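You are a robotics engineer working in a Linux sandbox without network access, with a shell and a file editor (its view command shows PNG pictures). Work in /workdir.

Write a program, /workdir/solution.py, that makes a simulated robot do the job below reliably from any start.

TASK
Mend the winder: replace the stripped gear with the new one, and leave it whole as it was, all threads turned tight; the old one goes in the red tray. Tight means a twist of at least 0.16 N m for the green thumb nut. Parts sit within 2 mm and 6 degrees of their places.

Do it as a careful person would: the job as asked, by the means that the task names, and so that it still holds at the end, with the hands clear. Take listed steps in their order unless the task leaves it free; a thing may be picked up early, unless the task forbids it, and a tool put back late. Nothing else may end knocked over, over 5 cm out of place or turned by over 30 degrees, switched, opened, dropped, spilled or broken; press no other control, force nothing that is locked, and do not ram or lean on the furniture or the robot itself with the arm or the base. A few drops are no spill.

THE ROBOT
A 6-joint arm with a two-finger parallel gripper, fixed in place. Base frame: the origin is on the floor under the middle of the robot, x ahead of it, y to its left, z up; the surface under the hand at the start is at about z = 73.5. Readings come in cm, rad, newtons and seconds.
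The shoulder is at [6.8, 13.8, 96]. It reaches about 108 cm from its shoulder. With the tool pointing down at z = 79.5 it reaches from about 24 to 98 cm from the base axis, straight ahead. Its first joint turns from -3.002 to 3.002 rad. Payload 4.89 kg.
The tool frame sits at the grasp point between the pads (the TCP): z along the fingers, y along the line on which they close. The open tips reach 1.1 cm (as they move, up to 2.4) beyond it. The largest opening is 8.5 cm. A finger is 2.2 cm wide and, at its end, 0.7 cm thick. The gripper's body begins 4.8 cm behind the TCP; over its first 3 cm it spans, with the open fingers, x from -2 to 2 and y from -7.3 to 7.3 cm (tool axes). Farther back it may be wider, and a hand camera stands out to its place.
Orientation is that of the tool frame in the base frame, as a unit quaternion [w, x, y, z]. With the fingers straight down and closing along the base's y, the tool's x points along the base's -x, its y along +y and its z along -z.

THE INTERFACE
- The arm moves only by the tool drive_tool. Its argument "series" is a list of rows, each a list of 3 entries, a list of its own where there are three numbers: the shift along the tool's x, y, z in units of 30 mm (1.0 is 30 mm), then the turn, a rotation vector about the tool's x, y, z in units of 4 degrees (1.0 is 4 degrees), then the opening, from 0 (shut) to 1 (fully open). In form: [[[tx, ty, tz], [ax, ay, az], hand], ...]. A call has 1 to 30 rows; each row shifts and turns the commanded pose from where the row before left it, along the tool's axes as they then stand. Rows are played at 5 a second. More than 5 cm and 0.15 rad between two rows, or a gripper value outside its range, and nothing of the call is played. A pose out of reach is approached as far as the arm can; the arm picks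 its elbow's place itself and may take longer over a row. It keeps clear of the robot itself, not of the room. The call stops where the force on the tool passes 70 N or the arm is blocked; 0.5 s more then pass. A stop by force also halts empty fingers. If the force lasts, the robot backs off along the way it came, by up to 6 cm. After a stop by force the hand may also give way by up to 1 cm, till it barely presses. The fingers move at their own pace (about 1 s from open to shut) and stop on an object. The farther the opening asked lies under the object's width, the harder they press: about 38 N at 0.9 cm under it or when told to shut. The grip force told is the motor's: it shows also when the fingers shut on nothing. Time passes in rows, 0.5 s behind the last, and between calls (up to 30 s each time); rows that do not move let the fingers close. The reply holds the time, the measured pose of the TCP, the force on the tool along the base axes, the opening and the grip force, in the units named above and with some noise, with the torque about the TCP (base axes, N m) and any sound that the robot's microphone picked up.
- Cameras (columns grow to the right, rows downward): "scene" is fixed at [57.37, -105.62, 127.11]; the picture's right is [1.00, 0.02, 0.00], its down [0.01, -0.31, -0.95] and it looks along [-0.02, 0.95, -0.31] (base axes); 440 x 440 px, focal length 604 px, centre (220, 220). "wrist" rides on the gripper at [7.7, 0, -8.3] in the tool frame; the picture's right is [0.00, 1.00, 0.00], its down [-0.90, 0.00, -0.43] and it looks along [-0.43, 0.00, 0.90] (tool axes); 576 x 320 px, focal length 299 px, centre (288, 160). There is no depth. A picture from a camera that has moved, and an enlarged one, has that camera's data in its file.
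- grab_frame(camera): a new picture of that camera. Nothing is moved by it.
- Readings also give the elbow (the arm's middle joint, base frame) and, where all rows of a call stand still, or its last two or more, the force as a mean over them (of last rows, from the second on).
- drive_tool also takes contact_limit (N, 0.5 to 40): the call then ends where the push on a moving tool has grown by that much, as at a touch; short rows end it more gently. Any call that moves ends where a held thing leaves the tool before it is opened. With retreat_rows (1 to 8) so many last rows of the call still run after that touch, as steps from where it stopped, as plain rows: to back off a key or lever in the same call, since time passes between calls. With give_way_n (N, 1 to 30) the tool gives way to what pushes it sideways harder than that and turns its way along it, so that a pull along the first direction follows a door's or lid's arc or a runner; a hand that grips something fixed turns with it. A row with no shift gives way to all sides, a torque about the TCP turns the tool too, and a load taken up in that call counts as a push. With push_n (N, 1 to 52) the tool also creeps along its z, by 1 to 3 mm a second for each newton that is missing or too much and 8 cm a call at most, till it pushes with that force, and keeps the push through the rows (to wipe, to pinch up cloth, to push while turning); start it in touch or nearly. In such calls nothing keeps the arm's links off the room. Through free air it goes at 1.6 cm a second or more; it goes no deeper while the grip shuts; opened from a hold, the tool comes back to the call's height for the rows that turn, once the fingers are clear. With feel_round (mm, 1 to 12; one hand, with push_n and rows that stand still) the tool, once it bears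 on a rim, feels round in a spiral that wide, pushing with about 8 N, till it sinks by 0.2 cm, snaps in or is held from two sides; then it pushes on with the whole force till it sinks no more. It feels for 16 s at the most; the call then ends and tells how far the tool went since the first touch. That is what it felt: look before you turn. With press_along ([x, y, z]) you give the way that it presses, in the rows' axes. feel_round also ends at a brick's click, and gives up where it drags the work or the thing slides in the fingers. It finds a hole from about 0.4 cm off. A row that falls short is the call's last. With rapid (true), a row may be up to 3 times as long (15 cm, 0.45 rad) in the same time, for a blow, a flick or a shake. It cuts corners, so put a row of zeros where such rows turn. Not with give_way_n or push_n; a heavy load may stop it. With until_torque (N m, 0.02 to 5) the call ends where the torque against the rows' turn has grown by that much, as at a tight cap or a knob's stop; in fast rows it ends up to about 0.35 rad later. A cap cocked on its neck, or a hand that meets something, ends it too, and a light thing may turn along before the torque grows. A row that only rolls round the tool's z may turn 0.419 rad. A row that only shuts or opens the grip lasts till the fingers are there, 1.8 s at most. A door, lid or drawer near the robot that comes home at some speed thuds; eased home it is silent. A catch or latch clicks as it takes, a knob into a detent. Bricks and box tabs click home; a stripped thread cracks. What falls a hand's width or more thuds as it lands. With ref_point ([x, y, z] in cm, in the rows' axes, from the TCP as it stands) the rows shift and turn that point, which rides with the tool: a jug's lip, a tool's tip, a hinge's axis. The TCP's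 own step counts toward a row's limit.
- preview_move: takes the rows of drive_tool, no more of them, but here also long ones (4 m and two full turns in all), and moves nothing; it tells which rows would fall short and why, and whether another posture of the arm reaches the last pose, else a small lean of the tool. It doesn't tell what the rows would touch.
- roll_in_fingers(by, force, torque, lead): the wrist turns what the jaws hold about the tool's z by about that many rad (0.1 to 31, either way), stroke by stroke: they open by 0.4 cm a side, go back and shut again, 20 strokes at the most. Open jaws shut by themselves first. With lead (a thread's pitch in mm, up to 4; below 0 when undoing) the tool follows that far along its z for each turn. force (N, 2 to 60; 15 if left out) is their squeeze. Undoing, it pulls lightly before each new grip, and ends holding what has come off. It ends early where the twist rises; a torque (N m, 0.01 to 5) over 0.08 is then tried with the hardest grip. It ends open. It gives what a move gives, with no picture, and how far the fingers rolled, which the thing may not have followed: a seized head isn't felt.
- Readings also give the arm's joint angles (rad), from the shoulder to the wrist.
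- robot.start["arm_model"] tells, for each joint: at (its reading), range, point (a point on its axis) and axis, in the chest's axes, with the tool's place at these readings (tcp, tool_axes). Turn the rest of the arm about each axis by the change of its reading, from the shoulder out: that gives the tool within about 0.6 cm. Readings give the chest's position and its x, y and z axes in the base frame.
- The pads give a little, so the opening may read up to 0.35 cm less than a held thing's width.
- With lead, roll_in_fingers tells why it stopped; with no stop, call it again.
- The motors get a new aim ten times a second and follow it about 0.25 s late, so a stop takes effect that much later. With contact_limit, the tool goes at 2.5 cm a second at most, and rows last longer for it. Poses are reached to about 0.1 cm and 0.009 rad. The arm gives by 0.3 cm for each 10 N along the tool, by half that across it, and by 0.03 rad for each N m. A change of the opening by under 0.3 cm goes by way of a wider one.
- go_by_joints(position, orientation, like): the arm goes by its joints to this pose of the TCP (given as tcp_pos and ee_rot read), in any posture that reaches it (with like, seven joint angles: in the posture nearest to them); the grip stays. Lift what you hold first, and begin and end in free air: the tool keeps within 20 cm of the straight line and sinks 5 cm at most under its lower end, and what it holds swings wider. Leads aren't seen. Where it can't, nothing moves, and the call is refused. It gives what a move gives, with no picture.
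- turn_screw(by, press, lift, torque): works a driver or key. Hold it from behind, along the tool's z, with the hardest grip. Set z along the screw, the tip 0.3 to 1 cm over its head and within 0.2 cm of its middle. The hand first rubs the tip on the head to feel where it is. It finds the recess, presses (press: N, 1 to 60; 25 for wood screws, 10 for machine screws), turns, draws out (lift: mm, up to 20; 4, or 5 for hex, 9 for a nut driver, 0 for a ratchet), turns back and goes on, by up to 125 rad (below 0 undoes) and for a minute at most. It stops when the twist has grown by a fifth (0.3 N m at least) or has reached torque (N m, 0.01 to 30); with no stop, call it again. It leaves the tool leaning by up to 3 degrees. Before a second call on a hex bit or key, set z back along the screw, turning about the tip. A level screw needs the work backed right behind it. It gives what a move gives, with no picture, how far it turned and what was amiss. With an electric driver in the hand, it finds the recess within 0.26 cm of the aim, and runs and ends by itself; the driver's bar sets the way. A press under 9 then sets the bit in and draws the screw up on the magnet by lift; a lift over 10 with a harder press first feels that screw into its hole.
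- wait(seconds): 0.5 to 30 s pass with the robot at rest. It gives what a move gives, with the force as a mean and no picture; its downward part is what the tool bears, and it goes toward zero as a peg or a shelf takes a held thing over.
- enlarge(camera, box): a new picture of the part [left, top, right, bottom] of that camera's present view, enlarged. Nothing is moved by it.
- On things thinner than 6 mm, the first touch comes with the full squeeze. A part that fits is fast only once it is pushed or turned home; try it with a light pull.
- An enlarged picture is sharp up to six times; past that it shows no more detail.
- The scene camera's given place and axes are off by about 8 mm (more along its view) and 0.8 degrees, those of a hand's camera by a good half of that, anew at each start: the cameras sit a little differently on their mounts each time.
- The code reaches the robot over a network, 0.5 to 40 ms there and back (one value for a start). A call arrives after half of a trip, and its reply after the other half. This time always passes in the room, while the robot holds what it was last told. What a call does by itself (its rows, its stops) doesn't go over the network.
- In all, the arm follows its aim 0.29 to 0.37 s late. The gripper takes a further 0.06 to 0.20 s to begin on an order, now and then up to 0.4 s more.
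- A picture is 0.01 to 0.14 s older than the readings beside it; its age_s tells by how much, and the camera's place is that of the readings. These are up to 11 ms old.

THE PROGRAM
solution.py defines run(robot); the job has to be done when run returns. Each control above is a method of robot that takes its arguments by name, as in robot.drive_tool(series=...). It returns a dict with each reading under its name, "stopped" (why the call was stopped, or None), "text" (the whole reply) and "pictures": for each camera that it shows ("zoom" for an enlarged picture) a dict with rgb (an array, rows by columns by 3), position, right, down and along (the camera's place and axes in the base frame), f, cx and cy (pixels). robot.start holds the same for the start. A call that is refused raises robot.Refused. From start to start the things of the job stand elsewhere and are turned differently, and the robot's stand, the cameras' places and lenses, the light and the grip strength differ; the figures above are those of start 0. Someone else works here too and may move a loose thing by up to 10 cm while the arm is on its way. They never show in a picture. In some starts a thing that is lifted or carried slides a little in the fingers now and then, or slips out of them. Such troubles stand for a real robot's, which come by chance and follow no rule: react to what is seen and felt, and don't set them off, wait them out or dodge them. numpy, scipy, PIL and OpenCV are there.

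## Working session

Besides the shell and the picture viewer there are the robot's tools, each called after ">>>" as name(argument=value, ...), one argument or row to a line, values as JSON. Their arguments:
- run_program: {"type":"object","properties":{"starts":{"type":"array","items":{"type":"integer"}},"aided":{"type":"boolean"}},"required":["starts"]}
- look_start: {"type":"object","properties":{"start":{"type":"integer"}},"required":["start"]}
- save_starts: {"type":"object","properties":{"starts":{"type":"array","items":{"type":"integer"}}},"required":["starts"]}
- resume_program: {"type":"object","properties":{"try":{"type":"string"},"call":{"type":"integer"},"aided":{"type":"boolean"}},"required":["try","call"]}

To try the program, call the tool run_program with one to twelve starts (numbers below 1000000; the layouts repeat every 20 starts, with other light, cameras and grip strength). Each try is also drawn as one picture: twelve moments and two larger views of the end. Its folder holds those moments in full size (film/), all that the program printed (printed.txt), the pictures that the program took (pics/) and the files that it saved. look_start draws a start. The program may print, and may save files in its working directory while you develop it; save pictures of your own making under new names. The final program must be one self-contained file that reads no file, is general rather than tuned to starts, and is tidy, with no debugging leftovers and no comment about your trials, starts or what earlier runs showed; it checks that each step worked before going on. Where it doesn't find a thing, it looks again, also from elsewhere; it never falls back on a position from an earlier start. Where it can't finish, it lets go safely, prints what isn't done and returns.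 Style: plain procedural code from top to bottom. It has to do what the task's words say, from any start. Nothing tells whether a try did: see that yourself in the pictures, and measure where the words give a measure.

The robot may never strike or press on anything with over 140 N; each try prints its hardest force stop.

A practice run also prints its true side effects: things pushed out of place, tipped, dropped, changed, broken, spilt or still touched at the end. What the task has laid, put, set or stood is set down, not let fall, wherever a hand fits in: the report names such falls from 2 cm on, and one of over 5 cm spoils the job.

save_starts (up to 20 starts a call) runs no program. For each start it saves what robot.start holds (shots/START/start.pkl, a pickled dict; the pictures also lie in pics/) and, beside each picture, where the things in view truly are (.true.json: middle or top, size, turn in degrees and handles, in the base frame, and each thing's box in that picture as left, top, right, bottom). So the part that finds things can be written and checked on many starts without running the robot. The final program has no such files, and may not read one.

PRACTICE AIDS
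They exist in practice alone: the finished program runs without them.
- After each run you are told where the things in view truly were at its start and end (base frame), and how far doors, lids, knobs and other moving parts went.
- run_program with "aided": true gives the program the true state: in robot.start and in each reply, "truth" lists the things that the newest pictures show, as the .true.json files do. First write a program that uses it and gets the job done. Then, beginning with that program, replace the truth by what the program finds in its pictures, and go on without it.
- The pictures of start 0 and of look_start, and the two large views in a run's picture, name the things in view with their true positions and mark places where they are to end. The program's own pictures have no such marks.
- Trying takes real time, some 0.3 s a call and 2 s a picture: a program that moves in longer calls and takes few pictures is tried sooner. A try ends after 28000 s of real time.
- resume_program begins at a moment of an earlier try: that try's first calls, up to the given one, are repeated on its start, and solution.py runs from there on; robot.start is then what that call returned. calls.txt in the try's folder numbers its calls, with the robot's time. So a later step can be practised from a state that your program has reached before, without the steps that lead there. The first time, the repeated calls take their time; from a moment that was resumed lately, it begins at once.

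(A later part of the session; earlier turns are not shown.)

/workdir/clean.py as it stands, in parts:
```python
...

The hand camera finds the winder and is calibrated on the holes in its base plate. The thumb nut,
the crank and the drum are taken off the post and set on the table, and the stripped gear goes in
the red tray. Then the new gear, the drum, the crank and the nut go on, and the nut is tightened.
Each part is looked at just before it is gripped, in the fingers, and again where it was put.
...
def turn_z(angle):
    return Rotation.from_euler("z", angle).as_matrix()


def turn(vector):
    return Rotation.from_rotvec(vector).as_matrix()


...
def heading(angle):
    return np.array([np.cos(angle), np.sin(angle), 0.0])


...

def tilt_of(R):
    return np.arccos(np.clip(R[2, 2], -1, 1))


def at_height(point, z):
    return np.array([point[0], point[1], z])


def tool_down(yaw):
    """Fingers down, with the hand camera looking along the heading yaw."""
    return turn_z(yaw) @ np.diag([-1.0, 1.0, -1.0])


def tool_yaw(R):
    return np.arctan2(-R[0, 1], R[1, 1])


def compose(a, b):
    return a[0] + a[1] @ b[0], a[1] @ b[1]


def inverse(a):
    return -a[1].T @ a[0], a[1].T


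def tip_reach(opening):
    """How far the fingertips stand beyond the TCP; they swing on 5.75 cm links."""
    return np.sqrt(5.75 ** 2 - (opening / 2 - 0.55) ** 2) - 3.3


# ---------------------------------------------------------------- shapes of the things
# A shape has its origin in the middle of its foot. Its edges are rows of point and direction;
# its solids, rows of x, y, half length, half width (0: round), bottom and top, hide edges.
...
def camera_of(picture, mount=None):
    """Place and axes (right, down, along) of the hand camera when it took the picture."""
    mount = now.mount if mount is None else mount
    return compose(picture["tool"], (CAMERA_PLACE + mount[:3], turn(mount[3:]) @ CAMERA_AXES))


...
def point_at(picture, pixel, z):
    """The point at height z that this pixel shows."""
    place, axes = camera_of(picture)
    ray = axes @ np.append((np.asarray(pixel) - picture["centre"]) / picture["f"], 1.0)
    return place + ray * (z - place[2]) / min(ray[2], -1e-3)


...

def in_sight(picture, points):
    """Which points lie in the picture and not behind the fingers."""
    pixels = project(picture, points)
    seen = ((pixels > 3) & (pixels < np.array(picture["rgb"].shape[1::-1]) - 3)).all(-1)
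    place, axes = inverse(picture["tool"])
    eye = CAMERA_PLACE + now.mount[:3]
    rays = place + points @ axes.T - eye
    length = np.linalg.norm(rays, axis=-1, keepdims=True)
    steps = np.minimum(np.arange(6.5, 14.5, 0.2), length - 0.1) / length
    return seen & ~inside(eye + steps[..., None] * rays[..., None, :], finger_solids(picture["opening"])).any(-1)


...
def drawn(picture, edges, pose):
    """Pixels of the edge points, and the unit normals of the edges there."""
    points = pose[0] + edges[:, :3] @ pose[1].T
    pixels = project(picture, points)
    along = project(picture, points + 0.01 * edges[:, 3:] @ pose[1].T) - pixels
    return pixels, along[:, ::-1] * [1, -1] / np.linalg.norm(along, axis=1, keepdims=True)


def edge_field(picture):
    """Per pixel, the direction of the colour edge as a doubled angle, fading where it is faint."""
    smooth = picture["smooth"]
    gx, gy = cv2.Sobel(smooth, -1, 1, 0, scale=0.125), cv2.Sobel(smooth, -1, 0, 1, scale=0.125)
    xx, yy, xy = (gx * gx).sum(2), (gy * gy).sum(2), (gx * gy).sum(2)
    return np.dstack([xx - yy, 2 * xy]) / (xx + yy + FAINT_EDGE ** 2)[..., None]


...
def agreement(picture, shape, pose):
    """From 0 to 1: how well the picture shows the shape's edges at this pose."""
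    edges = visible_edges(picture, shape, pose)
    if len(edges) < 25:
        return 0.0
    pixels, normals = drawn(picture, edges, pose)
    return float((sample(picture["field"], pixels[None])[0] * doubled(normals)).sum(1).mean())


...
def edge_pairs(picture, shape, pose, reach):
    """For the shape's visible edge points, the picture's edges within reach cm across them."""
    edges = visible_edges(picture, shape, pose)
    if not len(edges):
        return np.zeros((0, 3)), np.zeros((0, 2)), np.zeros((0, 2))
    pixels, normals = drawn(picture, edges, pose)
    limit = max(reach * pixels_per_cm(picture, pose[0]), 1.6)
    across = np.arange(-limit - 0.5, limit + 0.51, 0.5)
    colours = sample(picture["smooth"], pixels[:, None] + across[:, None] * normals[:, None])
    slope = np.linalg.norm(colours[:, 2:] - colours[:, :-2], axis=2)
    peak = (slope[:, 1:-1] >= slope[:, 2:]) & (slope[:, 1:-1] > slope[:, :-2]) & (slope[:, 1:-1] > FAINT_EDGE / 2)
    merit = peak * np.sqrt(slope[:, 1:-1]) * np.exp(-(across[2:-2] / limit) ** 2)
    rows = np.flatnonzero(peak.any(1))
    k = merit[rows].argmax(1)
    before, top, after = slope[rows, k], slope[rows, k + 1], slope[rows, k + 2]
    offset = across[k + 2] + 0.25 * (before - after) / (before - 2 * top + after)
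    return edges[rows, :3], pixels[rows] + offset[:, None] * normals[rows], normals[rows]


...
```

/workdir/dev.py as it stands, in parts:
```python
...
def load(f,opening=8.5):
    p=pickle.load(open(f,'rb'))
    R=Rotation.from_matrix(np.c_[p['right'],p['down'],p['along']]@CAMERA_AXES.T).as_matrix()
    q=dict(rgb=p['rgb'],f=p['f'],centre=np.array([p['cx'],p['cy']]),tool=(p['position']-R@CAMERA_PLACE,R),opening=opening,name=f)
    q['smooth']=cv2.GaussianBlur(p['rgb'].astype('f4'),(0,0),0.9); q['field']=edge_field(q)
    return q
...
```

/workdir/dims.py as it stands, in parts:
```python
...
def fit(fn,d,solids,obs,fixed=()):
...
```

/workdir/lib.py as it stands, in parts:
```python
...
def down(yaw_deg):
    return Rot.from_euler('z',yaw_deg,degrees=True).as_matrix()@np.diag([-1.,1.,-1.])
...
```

View /workdir/v/a.png

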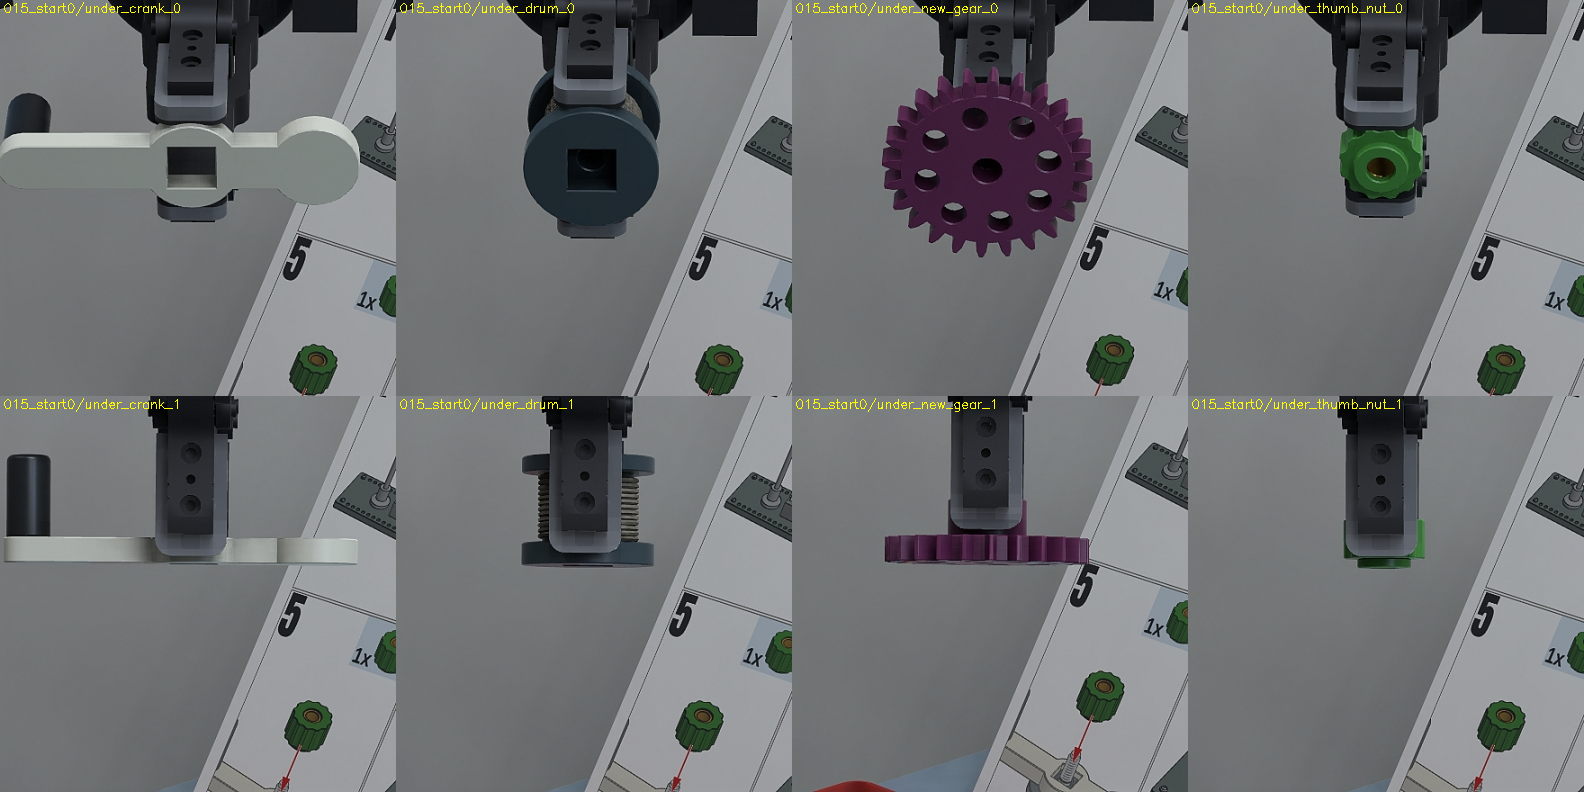

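```bash
cd /workdir && cp -r src src_v1 && cp clean.py clean_v1.py && cat > src/00_head.py <<'E'
"""Mends the string winder.

The hand camera finds the winder and is calibrated on the holes in its base plate. The thumb nut,
the crank and the drum are taken off the post and set on the table, and the stripped gear goes in
the red tray. Then the new gear, the drum, the crank and the nut go on, and the nut is tightened.
Each part is looked at before it is gripped, in the fingers, and where it was put. A part that has
slipped out is searched for, picked up however it lies, and stood upright again.

Lengths are in cm and angles in rad. A pose is a pair of a place and a matrix of axes.
"""
from itertools import product
from types import SimpleNamespace

import cv2
import numpy as np
from scipy.optimize import least_squares
from scipy.spatial.transform import Rotation

UP = np.array([0.0, 0.0, 1.0])
FULL_OPENING = 8.5
CAMERA_PLACE = np.array([7.7, 0.0, -8.24])
CAMERA_AXES = np.array([[0.0, -0.90283, -0.43], [1.0, 0.0, 0.0], [0.0, -0.43, 0.90283]])
CAMERA_FOCUS, CAMERA_CENTRE = 299.0, np.array([288.0, 160.0])
FAINT_EDGE = 3.0

TABLE_ABOUT = 73.5
POST_TIP = 10.5
CARRY_HEIGHT = 12.8
SURVEY_HEIGHT = 46.0
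PITCH_MM = 1.25
NUT_TORQUE = 0.25
TRIES = 8

now = SimpleNamespace()


class Trouble(Exception):
    """The job cannot go on."""


E
python3 - <<'E'
s=open('/workdir/src/10_geom.py').read()
s=s.replace('''def tilt_of(R):
    return np.arccos(np.clip(R[2, 2], -1, 1))
''','''def tilt_of(R):
    return np.arccos(np.clip(R[2, 2], -1, 1))


def lean_of(R):
    """How far a tool with these axes is from pointing straight down."""
    return np.pi - tilt_of(R)


def bearing_of(point):
    return np.arctan2(point[1], point[0])


def apart(a, b):
    """The level distance between two points."""
    return np.linalg.norm((a - b)[:2])
''')
s=s.replace('''def inverse(a):
    return -a[1].T @ a[0], a[1].T
''','''def inverse(a):
    return -a[1].T @ a[0], a[1].T


def placed(pose, points):
    return pose[0] + points @ pose[1].T


def nudged(pose, change):
    return pose[0] + change[:3], turn(change[3:6]) @ pose[1]
''')
s=s[:s.index('def tip_reach')]
open('/workdir/src/10_geom.py','w').write(s)
E
cat > src/20_shapes.py <<'E'
# ---------------------------------------------------------------- shapes of the things and the hand
# A shape has its origin in the middle of its foot. Its edges are rows of point and direction;
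# its solids are rows of x, y, half length, half width (0: round), bottom and top.

def ring(radius, z, x=0.0, y=0.0, step=0.15):
    a = np.linspace(0, 2 * np.pi, max(10, int(2 * np.pi * radius / step)), endpoint=False)
    return np.c_[x + radius * np.cos(a), y + radius * np.sin(a), z + 0 * a, -np.sin(a), np.cos(a), 0 * a]


def line(a, b, step=0.15):
    a, b = np.array(a, float), np.array(b, float)
    n = max(1, int(np.linalg.norm(b - a) / step))
    points = a + np.outer((np.arange(n) + 0.5) / n, b - a)
    return np.c_[points, np.tile((b - a) / np.linalg.norm(b - a), (n, 1))]


def frame(half_x, half_y, z, x=0.0, corner=0.1, step=0.15):
    sides = []
    for s in (-1, 1):
        sides.append(line((x - half_x + corner, s * half_y, z), (x + half_x - corner, s * half_y, z), step))
        sides.append(line((x + s * half_x, corner - half_y, z), (x + s * half_x, half_y - corner, z), step))
    return np.vstack(sides)


def repeated(edges, count):
    turns = [turn_z(2 * np.pi * k / count) for k in range(count)]
    return np.vstack([np.c_[edges[:, :3] @ R.T, edges[:, 3:] @ R.T] for R in turns])


def gear_edges():
    edges = [ring(0.46, 0.0), ring(1.245, 1.98), frame(0.69, 0.69, 2.5, step=0.08), ring(0.535, 2.6)]
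    for z in (0.0, 0.8):
        tooth = np.vstack([line((2.75, -0.186, z), (3.18, -0.095, z), 0.2),
                           line((2.75, 0.186, z), (3.18, 0.095, z), 0.2),
                           line((3.22, -0.05, z), (3.22, 0.05, z))])
        edges += [repeated(tooth, 24), repeated(ring(0.385, z, 1.906), 8)]
    return np.vstack(edges)


def drum_edges():
    return np.vstack([ring(2.09, z) for z in (0.03, 0.76, 2.88, 3.35)]
                     + [frame(0.7, 0.7, z, step=0.06) for z in (3.4, 3.9)]
                     + [frame(0.76, 0.76, 0.0, step=0.08), ring(0.54, 4.0, step=0.1)])


def crank_edges():
    edges = [ring(0.64, 3.4, -5.2)]
    for z in (0.03, 0.79):
        boss, weight = ring(1.487, z), ring(1.385, z, 3.79)
        edges += [boss[abs(boss[:, 1]) > 0.9], weight[(abs(weight[:, 1]) > 0.9) | (weight[:, 0] > 4)],
                  frame(0.76, 0.76, z, step=0.08)]
        for y in (-0.797, 0.797):
            edges += [line((-5.0, y, z), (-1.4, y, z)), line((1.4, y, z), (2.55, y, z))]
    return np.vstack(edges)


def nut_edges():
    a = np.radians([-28, 0, 28])
    edges = [ring(radius, z, step=0.08) for radius, z in ((0.57, 1.5), (0.425, 1.5), (0.83, 0.0), (0.425, 0.0))]
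    for z in (0.36, 1.5):
        flute = np.c_[1.6 - 0.42 * np.cos(a), 0.42 * np.sin(a), z + 0 * a, np.sin(a), np.cos(a), 0 * a]
        rib = np.r_[1.285 * heading(np.pi / 12) + z * UP, heading(7 * np.pi / 12)]
        edges.append(repeated(np.vstack([flute, rib]), 12))
    return np.vstack(edges)


def plate_edges():
    holes = [ring(0.272, 0.7, x, y) for x in range(-4, 12) for y in (-3.6, 3.6)]
    screws = [ring(0.35, 0.75, x, y, 0.1) for x in (-5.2, 12.5) for y in (-3.4, 3.4)]
    return np.vstack(holes + screws + [frame(9.83, 4.37, 0.7, 3.645, 0.5, 0.25)])


# A part's seat is how high over the table its foot sits on the winder, and its period the turn
# after which it looks the same. Its grips, the usual one first, are round places: x, z, width,
# how far the fingertips go past that point, and from how many sides the fingers can come.
NUT = dict(name="thumb nut", colour="green", edges=nut_edges(), height=1.5, radius=1.3, area=5.3,
           solids=[(0, 0, 1.17, 0, 0.4, 1.44), (0, 0, 0.8, 0, 0.02, 1.44)],
           seat=9.3, period=np.pi / 6, grips=[(0, 0.9, 2.6, 0.6, 24)])
CRANK = dict(name="crank", colour="cream", edges=crank_edges(), height=0.8, radius=6.0, area=22.0,
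             solids=[(0, 0, 1.46, 0, 0.05, 0.74), (3.79, 0, 1.36, 0, 0.05, 0.74), (-1.2, 0, 4.7, 0.77, 0.05, 0.74),
                     (-5.2, 0, 0.67, 0, 0.05, 3.36)],
             seat=8.4, period=2 * np.pi,
             grips=[(0, 0.4, 3.0, 0.23, 2), (3.79, 0.4, 2.8, 0.23, 2), (-5.2, 2.3, 1.35, 0.5, 24)])
DRUM = dict(name="drum", colour="slate", edges=drum_edges(), height=4.0, radius=2.1, area=13.8,
            solids=[(0, 0, 2.06, 0, 0.05, 0.72), (0, 0, 1.55, 0, 0.05, 3), (0, 0, 2.06, 0, 2.9, 3.31),
                    (0, 0, 0.68, 0.68, 0.05, 3.86)],
            seat=5.0, period=np.pi / 2, grips=[(0, 1.8, 4.2, 1.55, 24)])
NEW_GEAR = dict(name="new gear", colour="purple", edges=gear_edges(), height=2.6, radius=3.2, area=30.0,
                solids=[(0, 0, 3.15, 0, 0.03, 0.77), (0, 0, 1.2, 0, 0.03, 1.93), (0, 0, 0.66, 0.66, 0.03, 2.45)],
                seat=3.0, period=np.pi / 2, grips=[(0, 1.4, 2.46, 0.4, 24), (0, 0.4, 6.4, 0.23, 24)])
OLD_GEAR = dict(NEW_GEAR, name="stripped gear", colour="olive")
TRAY = dict(name="red tray", colour="red", height=2.8, radius=8.5, area=170.0, period=np.pi, floor=0.4,
            edges=np.vstack([frame(6.47, 5.47, z, corner=1.2) for z in (0.05, 2.78)]),
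            solids=[(0, 0, 6.42, 5.42, 0, 0.35), (-6.2, 0, 0.22, 5.42, 0, 2.7), (6.2, 0, 0.22, 5.42, 0, 2.7),
                    (0, -5.2, 6.42, 0.22, 0, 2.7), (0, 5.2, 6.42, 0.22, 0, 2.7)])
LOOSE = (NUT, CRANK, DRUM, OLD_GEAR, NEW_GEAR, TRAY)

# The base plate, with its origin under the post and its x toward the motor.
PLATE = dict(name="winder", edges=plate_edges(), height=1.4,
             solids=[(0, 0, 3.2, 0, 3, 3.8), (0, 0, 2.1, 0, 3, 8.4), (0, 0, 1.4, 0, 8, 10.8),
                     (-0.4, 0, 5.6, 1.2, 8.4, 9.2), (8, 0, 5.2, 1.6, 0.7, 3.8)])
BARE_WINDER = [(3.645, 0, 9.9, 4.45, 0, 0.7), (4.9, 0, 1.9, 1.8, 0, 3.9), (9.7, 0, 2.9, 1.4, 0, 3.9),
               (0, 0, 1.0, 0, 0, 3.0), (0, 0, 0.4, 0, 0, POST_TIP)]


def tip_reach(opening):
    """How far the fingertips stand beyond the TCP; they swing on 5.75 cm links."""
    return np.sqrt(5.75 ** 2 - (opening / 2 - 0.55) ** 2) - 3.3


def finger_solids(opening):
    tip, half = tip_reach(opening), opening / 2
    return [row for s in (-1, 1) for row in (
        (0, s * (half + 0.33), 1.2, 0.42, tip - 4.0, tip + 0.05),
        (0, s * (half + 1.0), 0.9, 0.55, tip - 4.0, tip - 0.4),
        (0, s * (half + 3.0), 1.9, 2.9, -6.0, tip - 2.9))]


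def hand_points(opening):
    """Points all over the fingers, the gripper's body, the camera and the wrist, in the tool's frame."""
    body = [(0, 0, 2.0, 4.0, -10, -4.8), (2.25, 0, 7.55, 2.2, -11.5, -8.0), (0, 0, 4.5, 4.5, -26, -11.5)]
    points = []
    for x, y, half_x, half_y, bottom, top in finger_solids(opening) + body:
        step = 0.5 if half_y < 1 else 1.1
        spans = [np.linspace(a, b, int((b - a) / step) + 2)
                 for a, b in ((x - half_x, x + half_x), (y - half_y, y + half_y), (bottom, top))]
        points.append(np.stack(np.meshgrid(*spans), -1).reshape(-1, 3))
    return np.vstack(points)


def inside(points, solids, margin=0.0):
    """Which points lie within the solids, once these are widened by the margin."""
    hit = np.zeros(points.shape[:-1], bool)
    for x, y, half_x, half_y, bottom, top in solids:
        dx, dy, z = abs(points[..., 0] - x), abs(points[..., 1] - y), points[..., 2]
        within = (dx < half_x + margin) & (dy < half_y + margin) if half_y else dx * dx + dy * dy < (half_x + margin) ** 2
        hit |= within & (z > bottom) & (z < top)
    return hit


def middle_of(shape, pose):
    return pose[0] + pose[1][:, 2] * shape["height"] / 2


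def lowest_of(shape, pose):
    return placed(pose, shape["edges"][:, :3])[:, 2].min()


E
cat > src/30_match.py <<'E'
# ---------------------------------------------------------------- matching shapes to pictures

def camera_of(picture, mount=None):
    """Place and axes (right, down, along) of the hand camera when it took the picture."""
    mount = now.mount if mount is None else mount
    return compose(picture["tool"], (CAMERA_PLACE + mount[:3], turn(mount[3:]) @ CAMERA_AXES))


def project(picture, points, mount=None):
    place, axes = camera_of(picture, mount)
    seen = (points - place) @ axes
    return picture["centre"] + picture["f"] * seen[..., :2] / np.maximum(seen[..., 2:], 0.1)


def point_at(picture, pixel, z):
    """The point at height z that this pixel shows."""
    place, axes = camera_of(picture)
    ray = axes @ np.append((np.asarray(pixel) - picture["centre"]) / picture["f"], 1.0)
    return place + ray * (z - place[2]) / min(ray[2], -1e-3)


def pixels_per_cm(picture, point):
    return picture["f"] / np.linalg.norm(camera_of(picture)[0] - point)


def sample(image, pixels):
    grid = (pixels - 0.5).astype(np.float32)
    return cv2.remap(image, grid[..., 0], grid[..., 1], cv2.INTER_LINEAR)


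def finger_mask(picture):
    """The picture's pixels that the fingers may cover."""
    mask = np.zeros(picture["rgb"].shape[:2], np.uint8)
    for x, y, half_x, half_y, bottom, top in finger_solids(picture["opening"]):
        corners = np.array(list(product((x - half_x, x + half_x), (y - half_y, y + half_y), (bottom, top))))
        pixels = project(picture, placed(picture["tool"], corners)).astype(np.int32)
        cv2.fillConvexPoly(mask, cv2.convexHull(pixels), 1)
    return mask


def in_sight(picture, points):
    """Which points lie in the picture and not behind the fingers."""
    pixels = project(picture, points)
    seen = ((pixels > 3) & (pixels < np.array(picture["rgb"].shape[1::-1]) - 3)).all(-1)
    eye = CAMERA_PLACE + now.mount[:3]
    rays = placed(inverse(picture["tool"]), points) - eye
    length = np.linalg.norm(rays, axis=-1, keepdims=True)
    steps = np.minimum(np.arange(6.5, 14.5, 0.2), length - 0.1) / length
    return seen & ~inside(eye + steps[..., None] * rays[..., None, :], finger_solids(picture["opening"])).any(-1)


def facing_edges(picture, shape, pose):
    """The shape's edge points that it does not hide itself."""
    edges = shape["edges"]
    rays = pose[1].T @ (camera_of(picture)[0] - pose[0]) - edges[:, :3]
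    rays /= np.linalg.norm(rays, axis=1, keepdims=True)
    steps = np.geomspace(0.15, 12, 22)[:, None]
    return edges[~inside(edges[:, None, :3] + steps * rays[:, None], shape["solids"]).any(1)]


def visible_edges(picture, shape, pose):
    edges = facing_edges(picture, shape, pose)
    return edges[in_sight(picture, placed(pose, edges[:, :3]))]


def drawn(picture, edges, pose):
    """Pixels of the edge points, and the unit normals of the edges there."""
    points = placed(pose, edges[:, :3])
    pixels, ahead = project(picture, np.stack([points, points + 0.01 * edges[:, 3:] @ pose[1].T]))
    along = ahead - pixels
    return pixels, along[:, ::-1] * [1, -1] / (np.linalg.norm(along, axis=1, keepdims=True) + 1e-9)


def edge_field(picture):
    """Per pixel, the direction of the colour edge as a doubled angle, fading where it is faint."""
    smooth = picture["smooth"]
    gx, gy = cv2.Sobel(smooth, -1, 1, 0, scale=0.125), cv2.Sobel(smooth, -1, 0, 1, scale=0.125)
    xx, yy, xy = (gx * gx).sum(2), (gy * gy).sum(2), (gx * gy).sum(2)
    return np.dstack([xx - yy, 2 * xy]) / (xx + yy + FAINT_EDGE ** 2)[..., None]


def doubled(normals):
    return np.c_[normals[:, 0] ** 2 - normals[:, 1] ** 2, 2 * normals[:, 0] * normals[:, 1]]


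def agreement(picture, shape, pose):
    """From 0 to 1: how well the picture shows the shape's edges at this pose."""
    edges = visible_edges(picture, shape, pose)
    if len(edges) < 25:
        return 0.0
    pixels, normals = drawn(picture, edges, pose)
    return float((sample(picture["field"], pixels[None])[0] * doubled(normals)).sum(1).mean())


def shifts_within(reach, grain, rise=0.0):
    """A grid of shifts: up to reach cm to the sides, and up to rise cm up and down."""
    level, upright = (np.arange(-round(limit / grain), round(limit / grain) + 1) * grain for limit in (reach, rise))
    return np.array(list(product(level, level, upright)))


def search(pictures, shape, poses, shifts, grain):
    """Tries each pose with each shift; gives the poses, each with its best shift, the best first."""
    middle = middle_of(shape, poses[0])
    views = []
    for picture in pictures:
        step = 0.7 * grain * pixels_per_cm(picture, middle)
        moves = np.round((project(picture, middle + shifts) - project(picture, middle)) / step) * step
        moves, which = np.unique(moves.astype(np.float32), axis=0, return_inverse=True)
        views.append((picture, cv2.GaussianBlur(picture["field"], (0, 0), max(0.85 * step, 0.5)), moves, which.ravel()))
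    found = []
    for pose in poses:
        scores = np.zeros(len(shifts))
        for picture, field, moves, which in views:
            edges = visible_edges(picture, shape, pose)
            if len(edges):
                pixels, normals = drawn(picture, edges, pose)
                under = sample(field, moves[:, None] + pixels.astype(np.float32)).reshape(len(moves), -1)
                scores += (under @ doubled(normals).ravel().astype(np.float32))[which] / (len(edges) + 25)
        found.append((scores.max(), (pose[0] + shifts[scores.argmax()], pose[1])))
    return [pose for _, pose in sorted(found, key=lambda entry: -entry[0])]


def edge_pairs(picture, shape, pose, reach):
    """For the shape's visible edge points, the picture's edges within reach cm across them."""
    edges = visible_edges(picture, shape, pose)
    if not len(edges):
        return np.zeros((0, 3)), np.zeros((0, 2)), np.zeros((0, 2))
    pixels, normals = drawn(picture, edges, pose)
    limit = max(reach * pixels_per_cm(picture, pose[0]), 1.6)
    across = np.arange(-limit - 0.5, limit + 0.51, 0.5)
    colours = sample(picture["smooth"], pixels[:, None] + across[:, None] * normals[:, None])
    slope = np.linalg.norm(colours[:, 2:] - colours[:, :-2], axis=2)
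    peak = (slope[:, 1:-1] >= slope[:, 2:]) & (slope[:, 1:-1] > slope[:, :-2]) & (slope[:, 1:-1] > FAINT_EDGE / 2)
    merit = peak * np.sqrt(slope[:, 1:-1]) * np.exp(-(across[2:-2] / limit) ** 2)
    rows = np.flatnonzero(peak.any(1))
    k = merit[rows].argmax(1)
    before, top, after = slope[rows, k], slope[rows, k + 1], slope[rows, k + 2]
    offset = across[k + 2] + 0.25 * (before - after) / (before - 2 * top + after)
    return edges[rows, :3], pixels[rows] + offset[:, None] * normals[rows], normals[rows]


def misfit(picture, pairs, pose, mount=None):
    points, pixels, normals = pairs
    return ((project(picture, placed(pose, points), mount) - pixels) * normals).sum(1)


def refine(pictures, shape, pose, freedom, reaches):
    """Draws the pose onto the pictures' edges; freedom says how far it may shift and turn."""
    def misfits(x):
        return np.concatenate([misfit(picture, pairs, nudged(pose, x * freedom)) for picture, pairs in views] + [x])

    change = np.zeros(6)
    for reach in reaches:
        views = [(picture, edge_pairs(picture, shape, nudged(pose, change * freedom), reach)) for picture in pictures]
        change = least_squares(misfits, change, loss="soft_l1", f_scale=0.7, max_nfev=15).x
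    return nudged(pose, change * freedom)


def best_of(fits):
    return max(fits, key=lambda fit: fit[1])


def best_fit(pictures, shape, poses, reach, grain, freedom, rise=0.0, keep=4):
    """The best pose near those given, and its agreement with the pictures."""
    reaches = max(1.5 * grain, 0.14), max(0.8 * grain, 0.1), 0.06, 0.05
    rough = search(pictures, shape, poses, shifts_within(reach, grain, rise), grain)
    fine = [refine(pictures, shape, pose, np.array(freedom), reaches) for pose in rough[:keep]]
    return best_of((pose, np.mean([agreement(picture, shape, pose) for picture in pictures])) for pose in fine)


def spun(shape, pose, limit=np.pi, grain=0.1):
    """The pose, turned about the shape's own axis in steps of grain cm at its rim."""
    limit = min(limit, shape["period"] / 2)
    steps = int(limit * shape["radius"] / grain) + 1
    return [(pose[0], pose[1] @ turn_z(limit * k / steps)) for k in range(-steps, steps)]


def any_way_up(shape, middle, step=np.pi / 12, spins=24):
    """Poses of every attitude about this middle."""
    poses = []
    for tilt in np.arange(0, np.pi + 0.01, step):
        for side in np.linspace(0, 2 * np.pi, int(2 * np.pi * np.sin(tilt) / step) + 1, endpoint=False):
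            tipped = turn(heading(side) * tilt)
            foot = middle - tipped[:, 2] * shape["height"] / 2
            poses += [(foot, tipped @ turn_z(shape["period"] * k / spins)) for k in range(spins)]
    return poses


E
python3 - <<'E'
s=open('/workdir/src/30_match.py').read()
a=s.index('def finger_mask');b=s.index('def in_sight')
s=s[:a]+s[b:]
open('/workdir/src/30_match.py','w').write(s)
E
grep -n "gearbox\|motor" dims.py | head; ls runs/011_start0/pics | head -60 | tr '\n' ' '
```

```text
000_scene.json 000_scene.png 000_wrist.json 000_wrist.png 003_wrist.json 003_wrist.png 004_zoom.json 004_zoom.png 008_zoom.json 008_zoom.png 012_zoom.json 012_zoom.png 015_zoom.json 015_zoom.png 020_zoom.json 020_zoom.png 025_zoom.json 025_zoom.png 028_zoom.json 028_zoom.png 032_wrist.json 032_wrist.png 035_wrist.json 035_wrist.png 068_wrist.json 068_wrist.png 084_zoom.json 084_zoom.png 097_zoom.json 097_zoom.png 101_wrist.json 101_wrist.png 116_zoom.json 116_zoom.png 129_zoom.json 129_zoom.png 132_wrist.json 132_wrist.png 133_zoom.json 133_zoom.png 147_zoom.json 147_zoom.png 159_zoom.json 159_zoom.png 163_wrist.json 163_wrist.png 164_zoom.json 164_zoom.png 170_zoom.json 170_zoom.png 182_zoom.json 182_zoom.png 198_zoom.json 198_zoom.png 201_wrist.json 201_wrist.png 202_zoom.json 202_zoom.png 208_zoom.json 208_zoom.png 
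```

```bash
cd /workdir && ls shots shots/0 shots/0/pics; python3 - <<'E'
import json,glob,numpy as np
for s in range(20):
    T={}
    for f in glob.glob(f'/workdir/shots/{s}/**/*.true.json',recursive=True):
        d=json.load(open(f)); d=d if isinstance(d,list) else d.get('things',d)
        for t in d: T.setdefault(t['name'],{}).update(t)
    if s==0:
        print(T['winder leaflet']); print(list(T))
    p=np.array(T['string drum']['centre']); U=np.array([.7071,-.7071,0]);V=np.array([.7071,.7071,0])
    out=[]
    for n,t in T.items():
        if 'centre' in t and n not in('string drum','hand crank','green thumb nut','stripped gear'):
            c=np.array(t['centre'])-p
            if np.linalg.norm(c[:2])<60: out.append('%s u%.0f v%.0f y%s'%(n[:14],c@U,c@V,t.get('yaw')))
    print(s,p[:2],' | '.join(out))
E
```

```text
shots:
0
1
10
11
12
13
14
15
16
17
18
19
2
3
4
5
6
7
8
9

shots/0:
pics
start.pkl

shots/0/pics:
000_scene.json
000_scene.png
000_scene.true.json
000_wrist.json
000_wrist.png
000_wrist.true.json
{'name': 'winder leaflet', 'centre': [73.6, 26.3, 86.8], 'size': [42.0, 19.3, 26.5], 'yaw': -49.0, 'tilt': 0, 'foot_top_z': [73.5, 100.0], 'box': [211, 129, 398, 297]}
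['new gear', 'string drum', 'hand crank', 'green thumb nut', 'stripped gear', 'red tray', 'winder leaflet']
0 [56.4  2.7] new gear u20 v4 y-101.0 | red tray u-22 v10 y-45.0 | winder leaflet u-5 v29 y-49.0
1 [ 70.6 -11.5] new gear u18 v2 y-139.0
2 [81.2 -0.8] new gear u34 v-7 y46.0 | red tray u-22 v10 y-45.0
3 [63.5 -4.4] new gear u26 v5 y178.0 | red tray u-22 v10 y-45.0 | winder leaflet u-3 v29 y-50.0
4 [56.4  2.7] new gear u20 v18 y-48.0 | red tray u-22 v10 y-45.0 | winder leaflet u-7 v30 y-46.0
5 [63.5 -4.4] new gear u24 v-9 y-92.0 | red tray u-22 v10 y-45.0 | winder leaflet u10 v20 y-35.0
6 [67.   6.2] new gear u8 v-10 y-28.0 | red tray u-22 v10 y-45.0
7 [67.  -0.8] new gear u18 v-2 y-9.0 | red tray u-22 v10 y-45.0 | winder leaflet u3 v31 y-42.0
8 [70.6 -4.4] new gear u38 v3 y117.0
9 [60.  -0.8] new gear u17 v-14 y-63.0 | red tray u-22 v10 y-45.0 | winder leaflet u1 v27 y-45.0
10 [81.2 -0.8] new gear u7 v11 y-119.0 | red tray u-22 v10 y-45.0
11 [67.  -7.9] new gear u25 v2 y-70.0 | red tray u-22 v10 y-45.0 | winder leaflet u3 v28 y-43.0
12 [67.  -0.8] new gear u17 v-5 y-82.0 | red tray u-22 v10 y-45.0
13 [63.5 -4.4] new gear u14 v-13 y162.0
14 [63.5  9.8] new gear u18 v1 y93.0 | rack cross u51 v-13 y-37.0
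15 [70.6  2.7] new gear u26 v-5 y-61.0
16 [74.1 -7.9] new gear u24 v-3 y-16.0
17 [63.5  9.8] new gear u34 v-3 y-8.0 | red tray u-22 v10 y-45.0
18 [60.  -0.8] new gear u15 v11 y-73.0 | red tray u-22 v10 y-45.0 | winder leaflet u-4 v29 y-46.0
19 [67.  -0.8] new gear u38 v-6 y1.0
```

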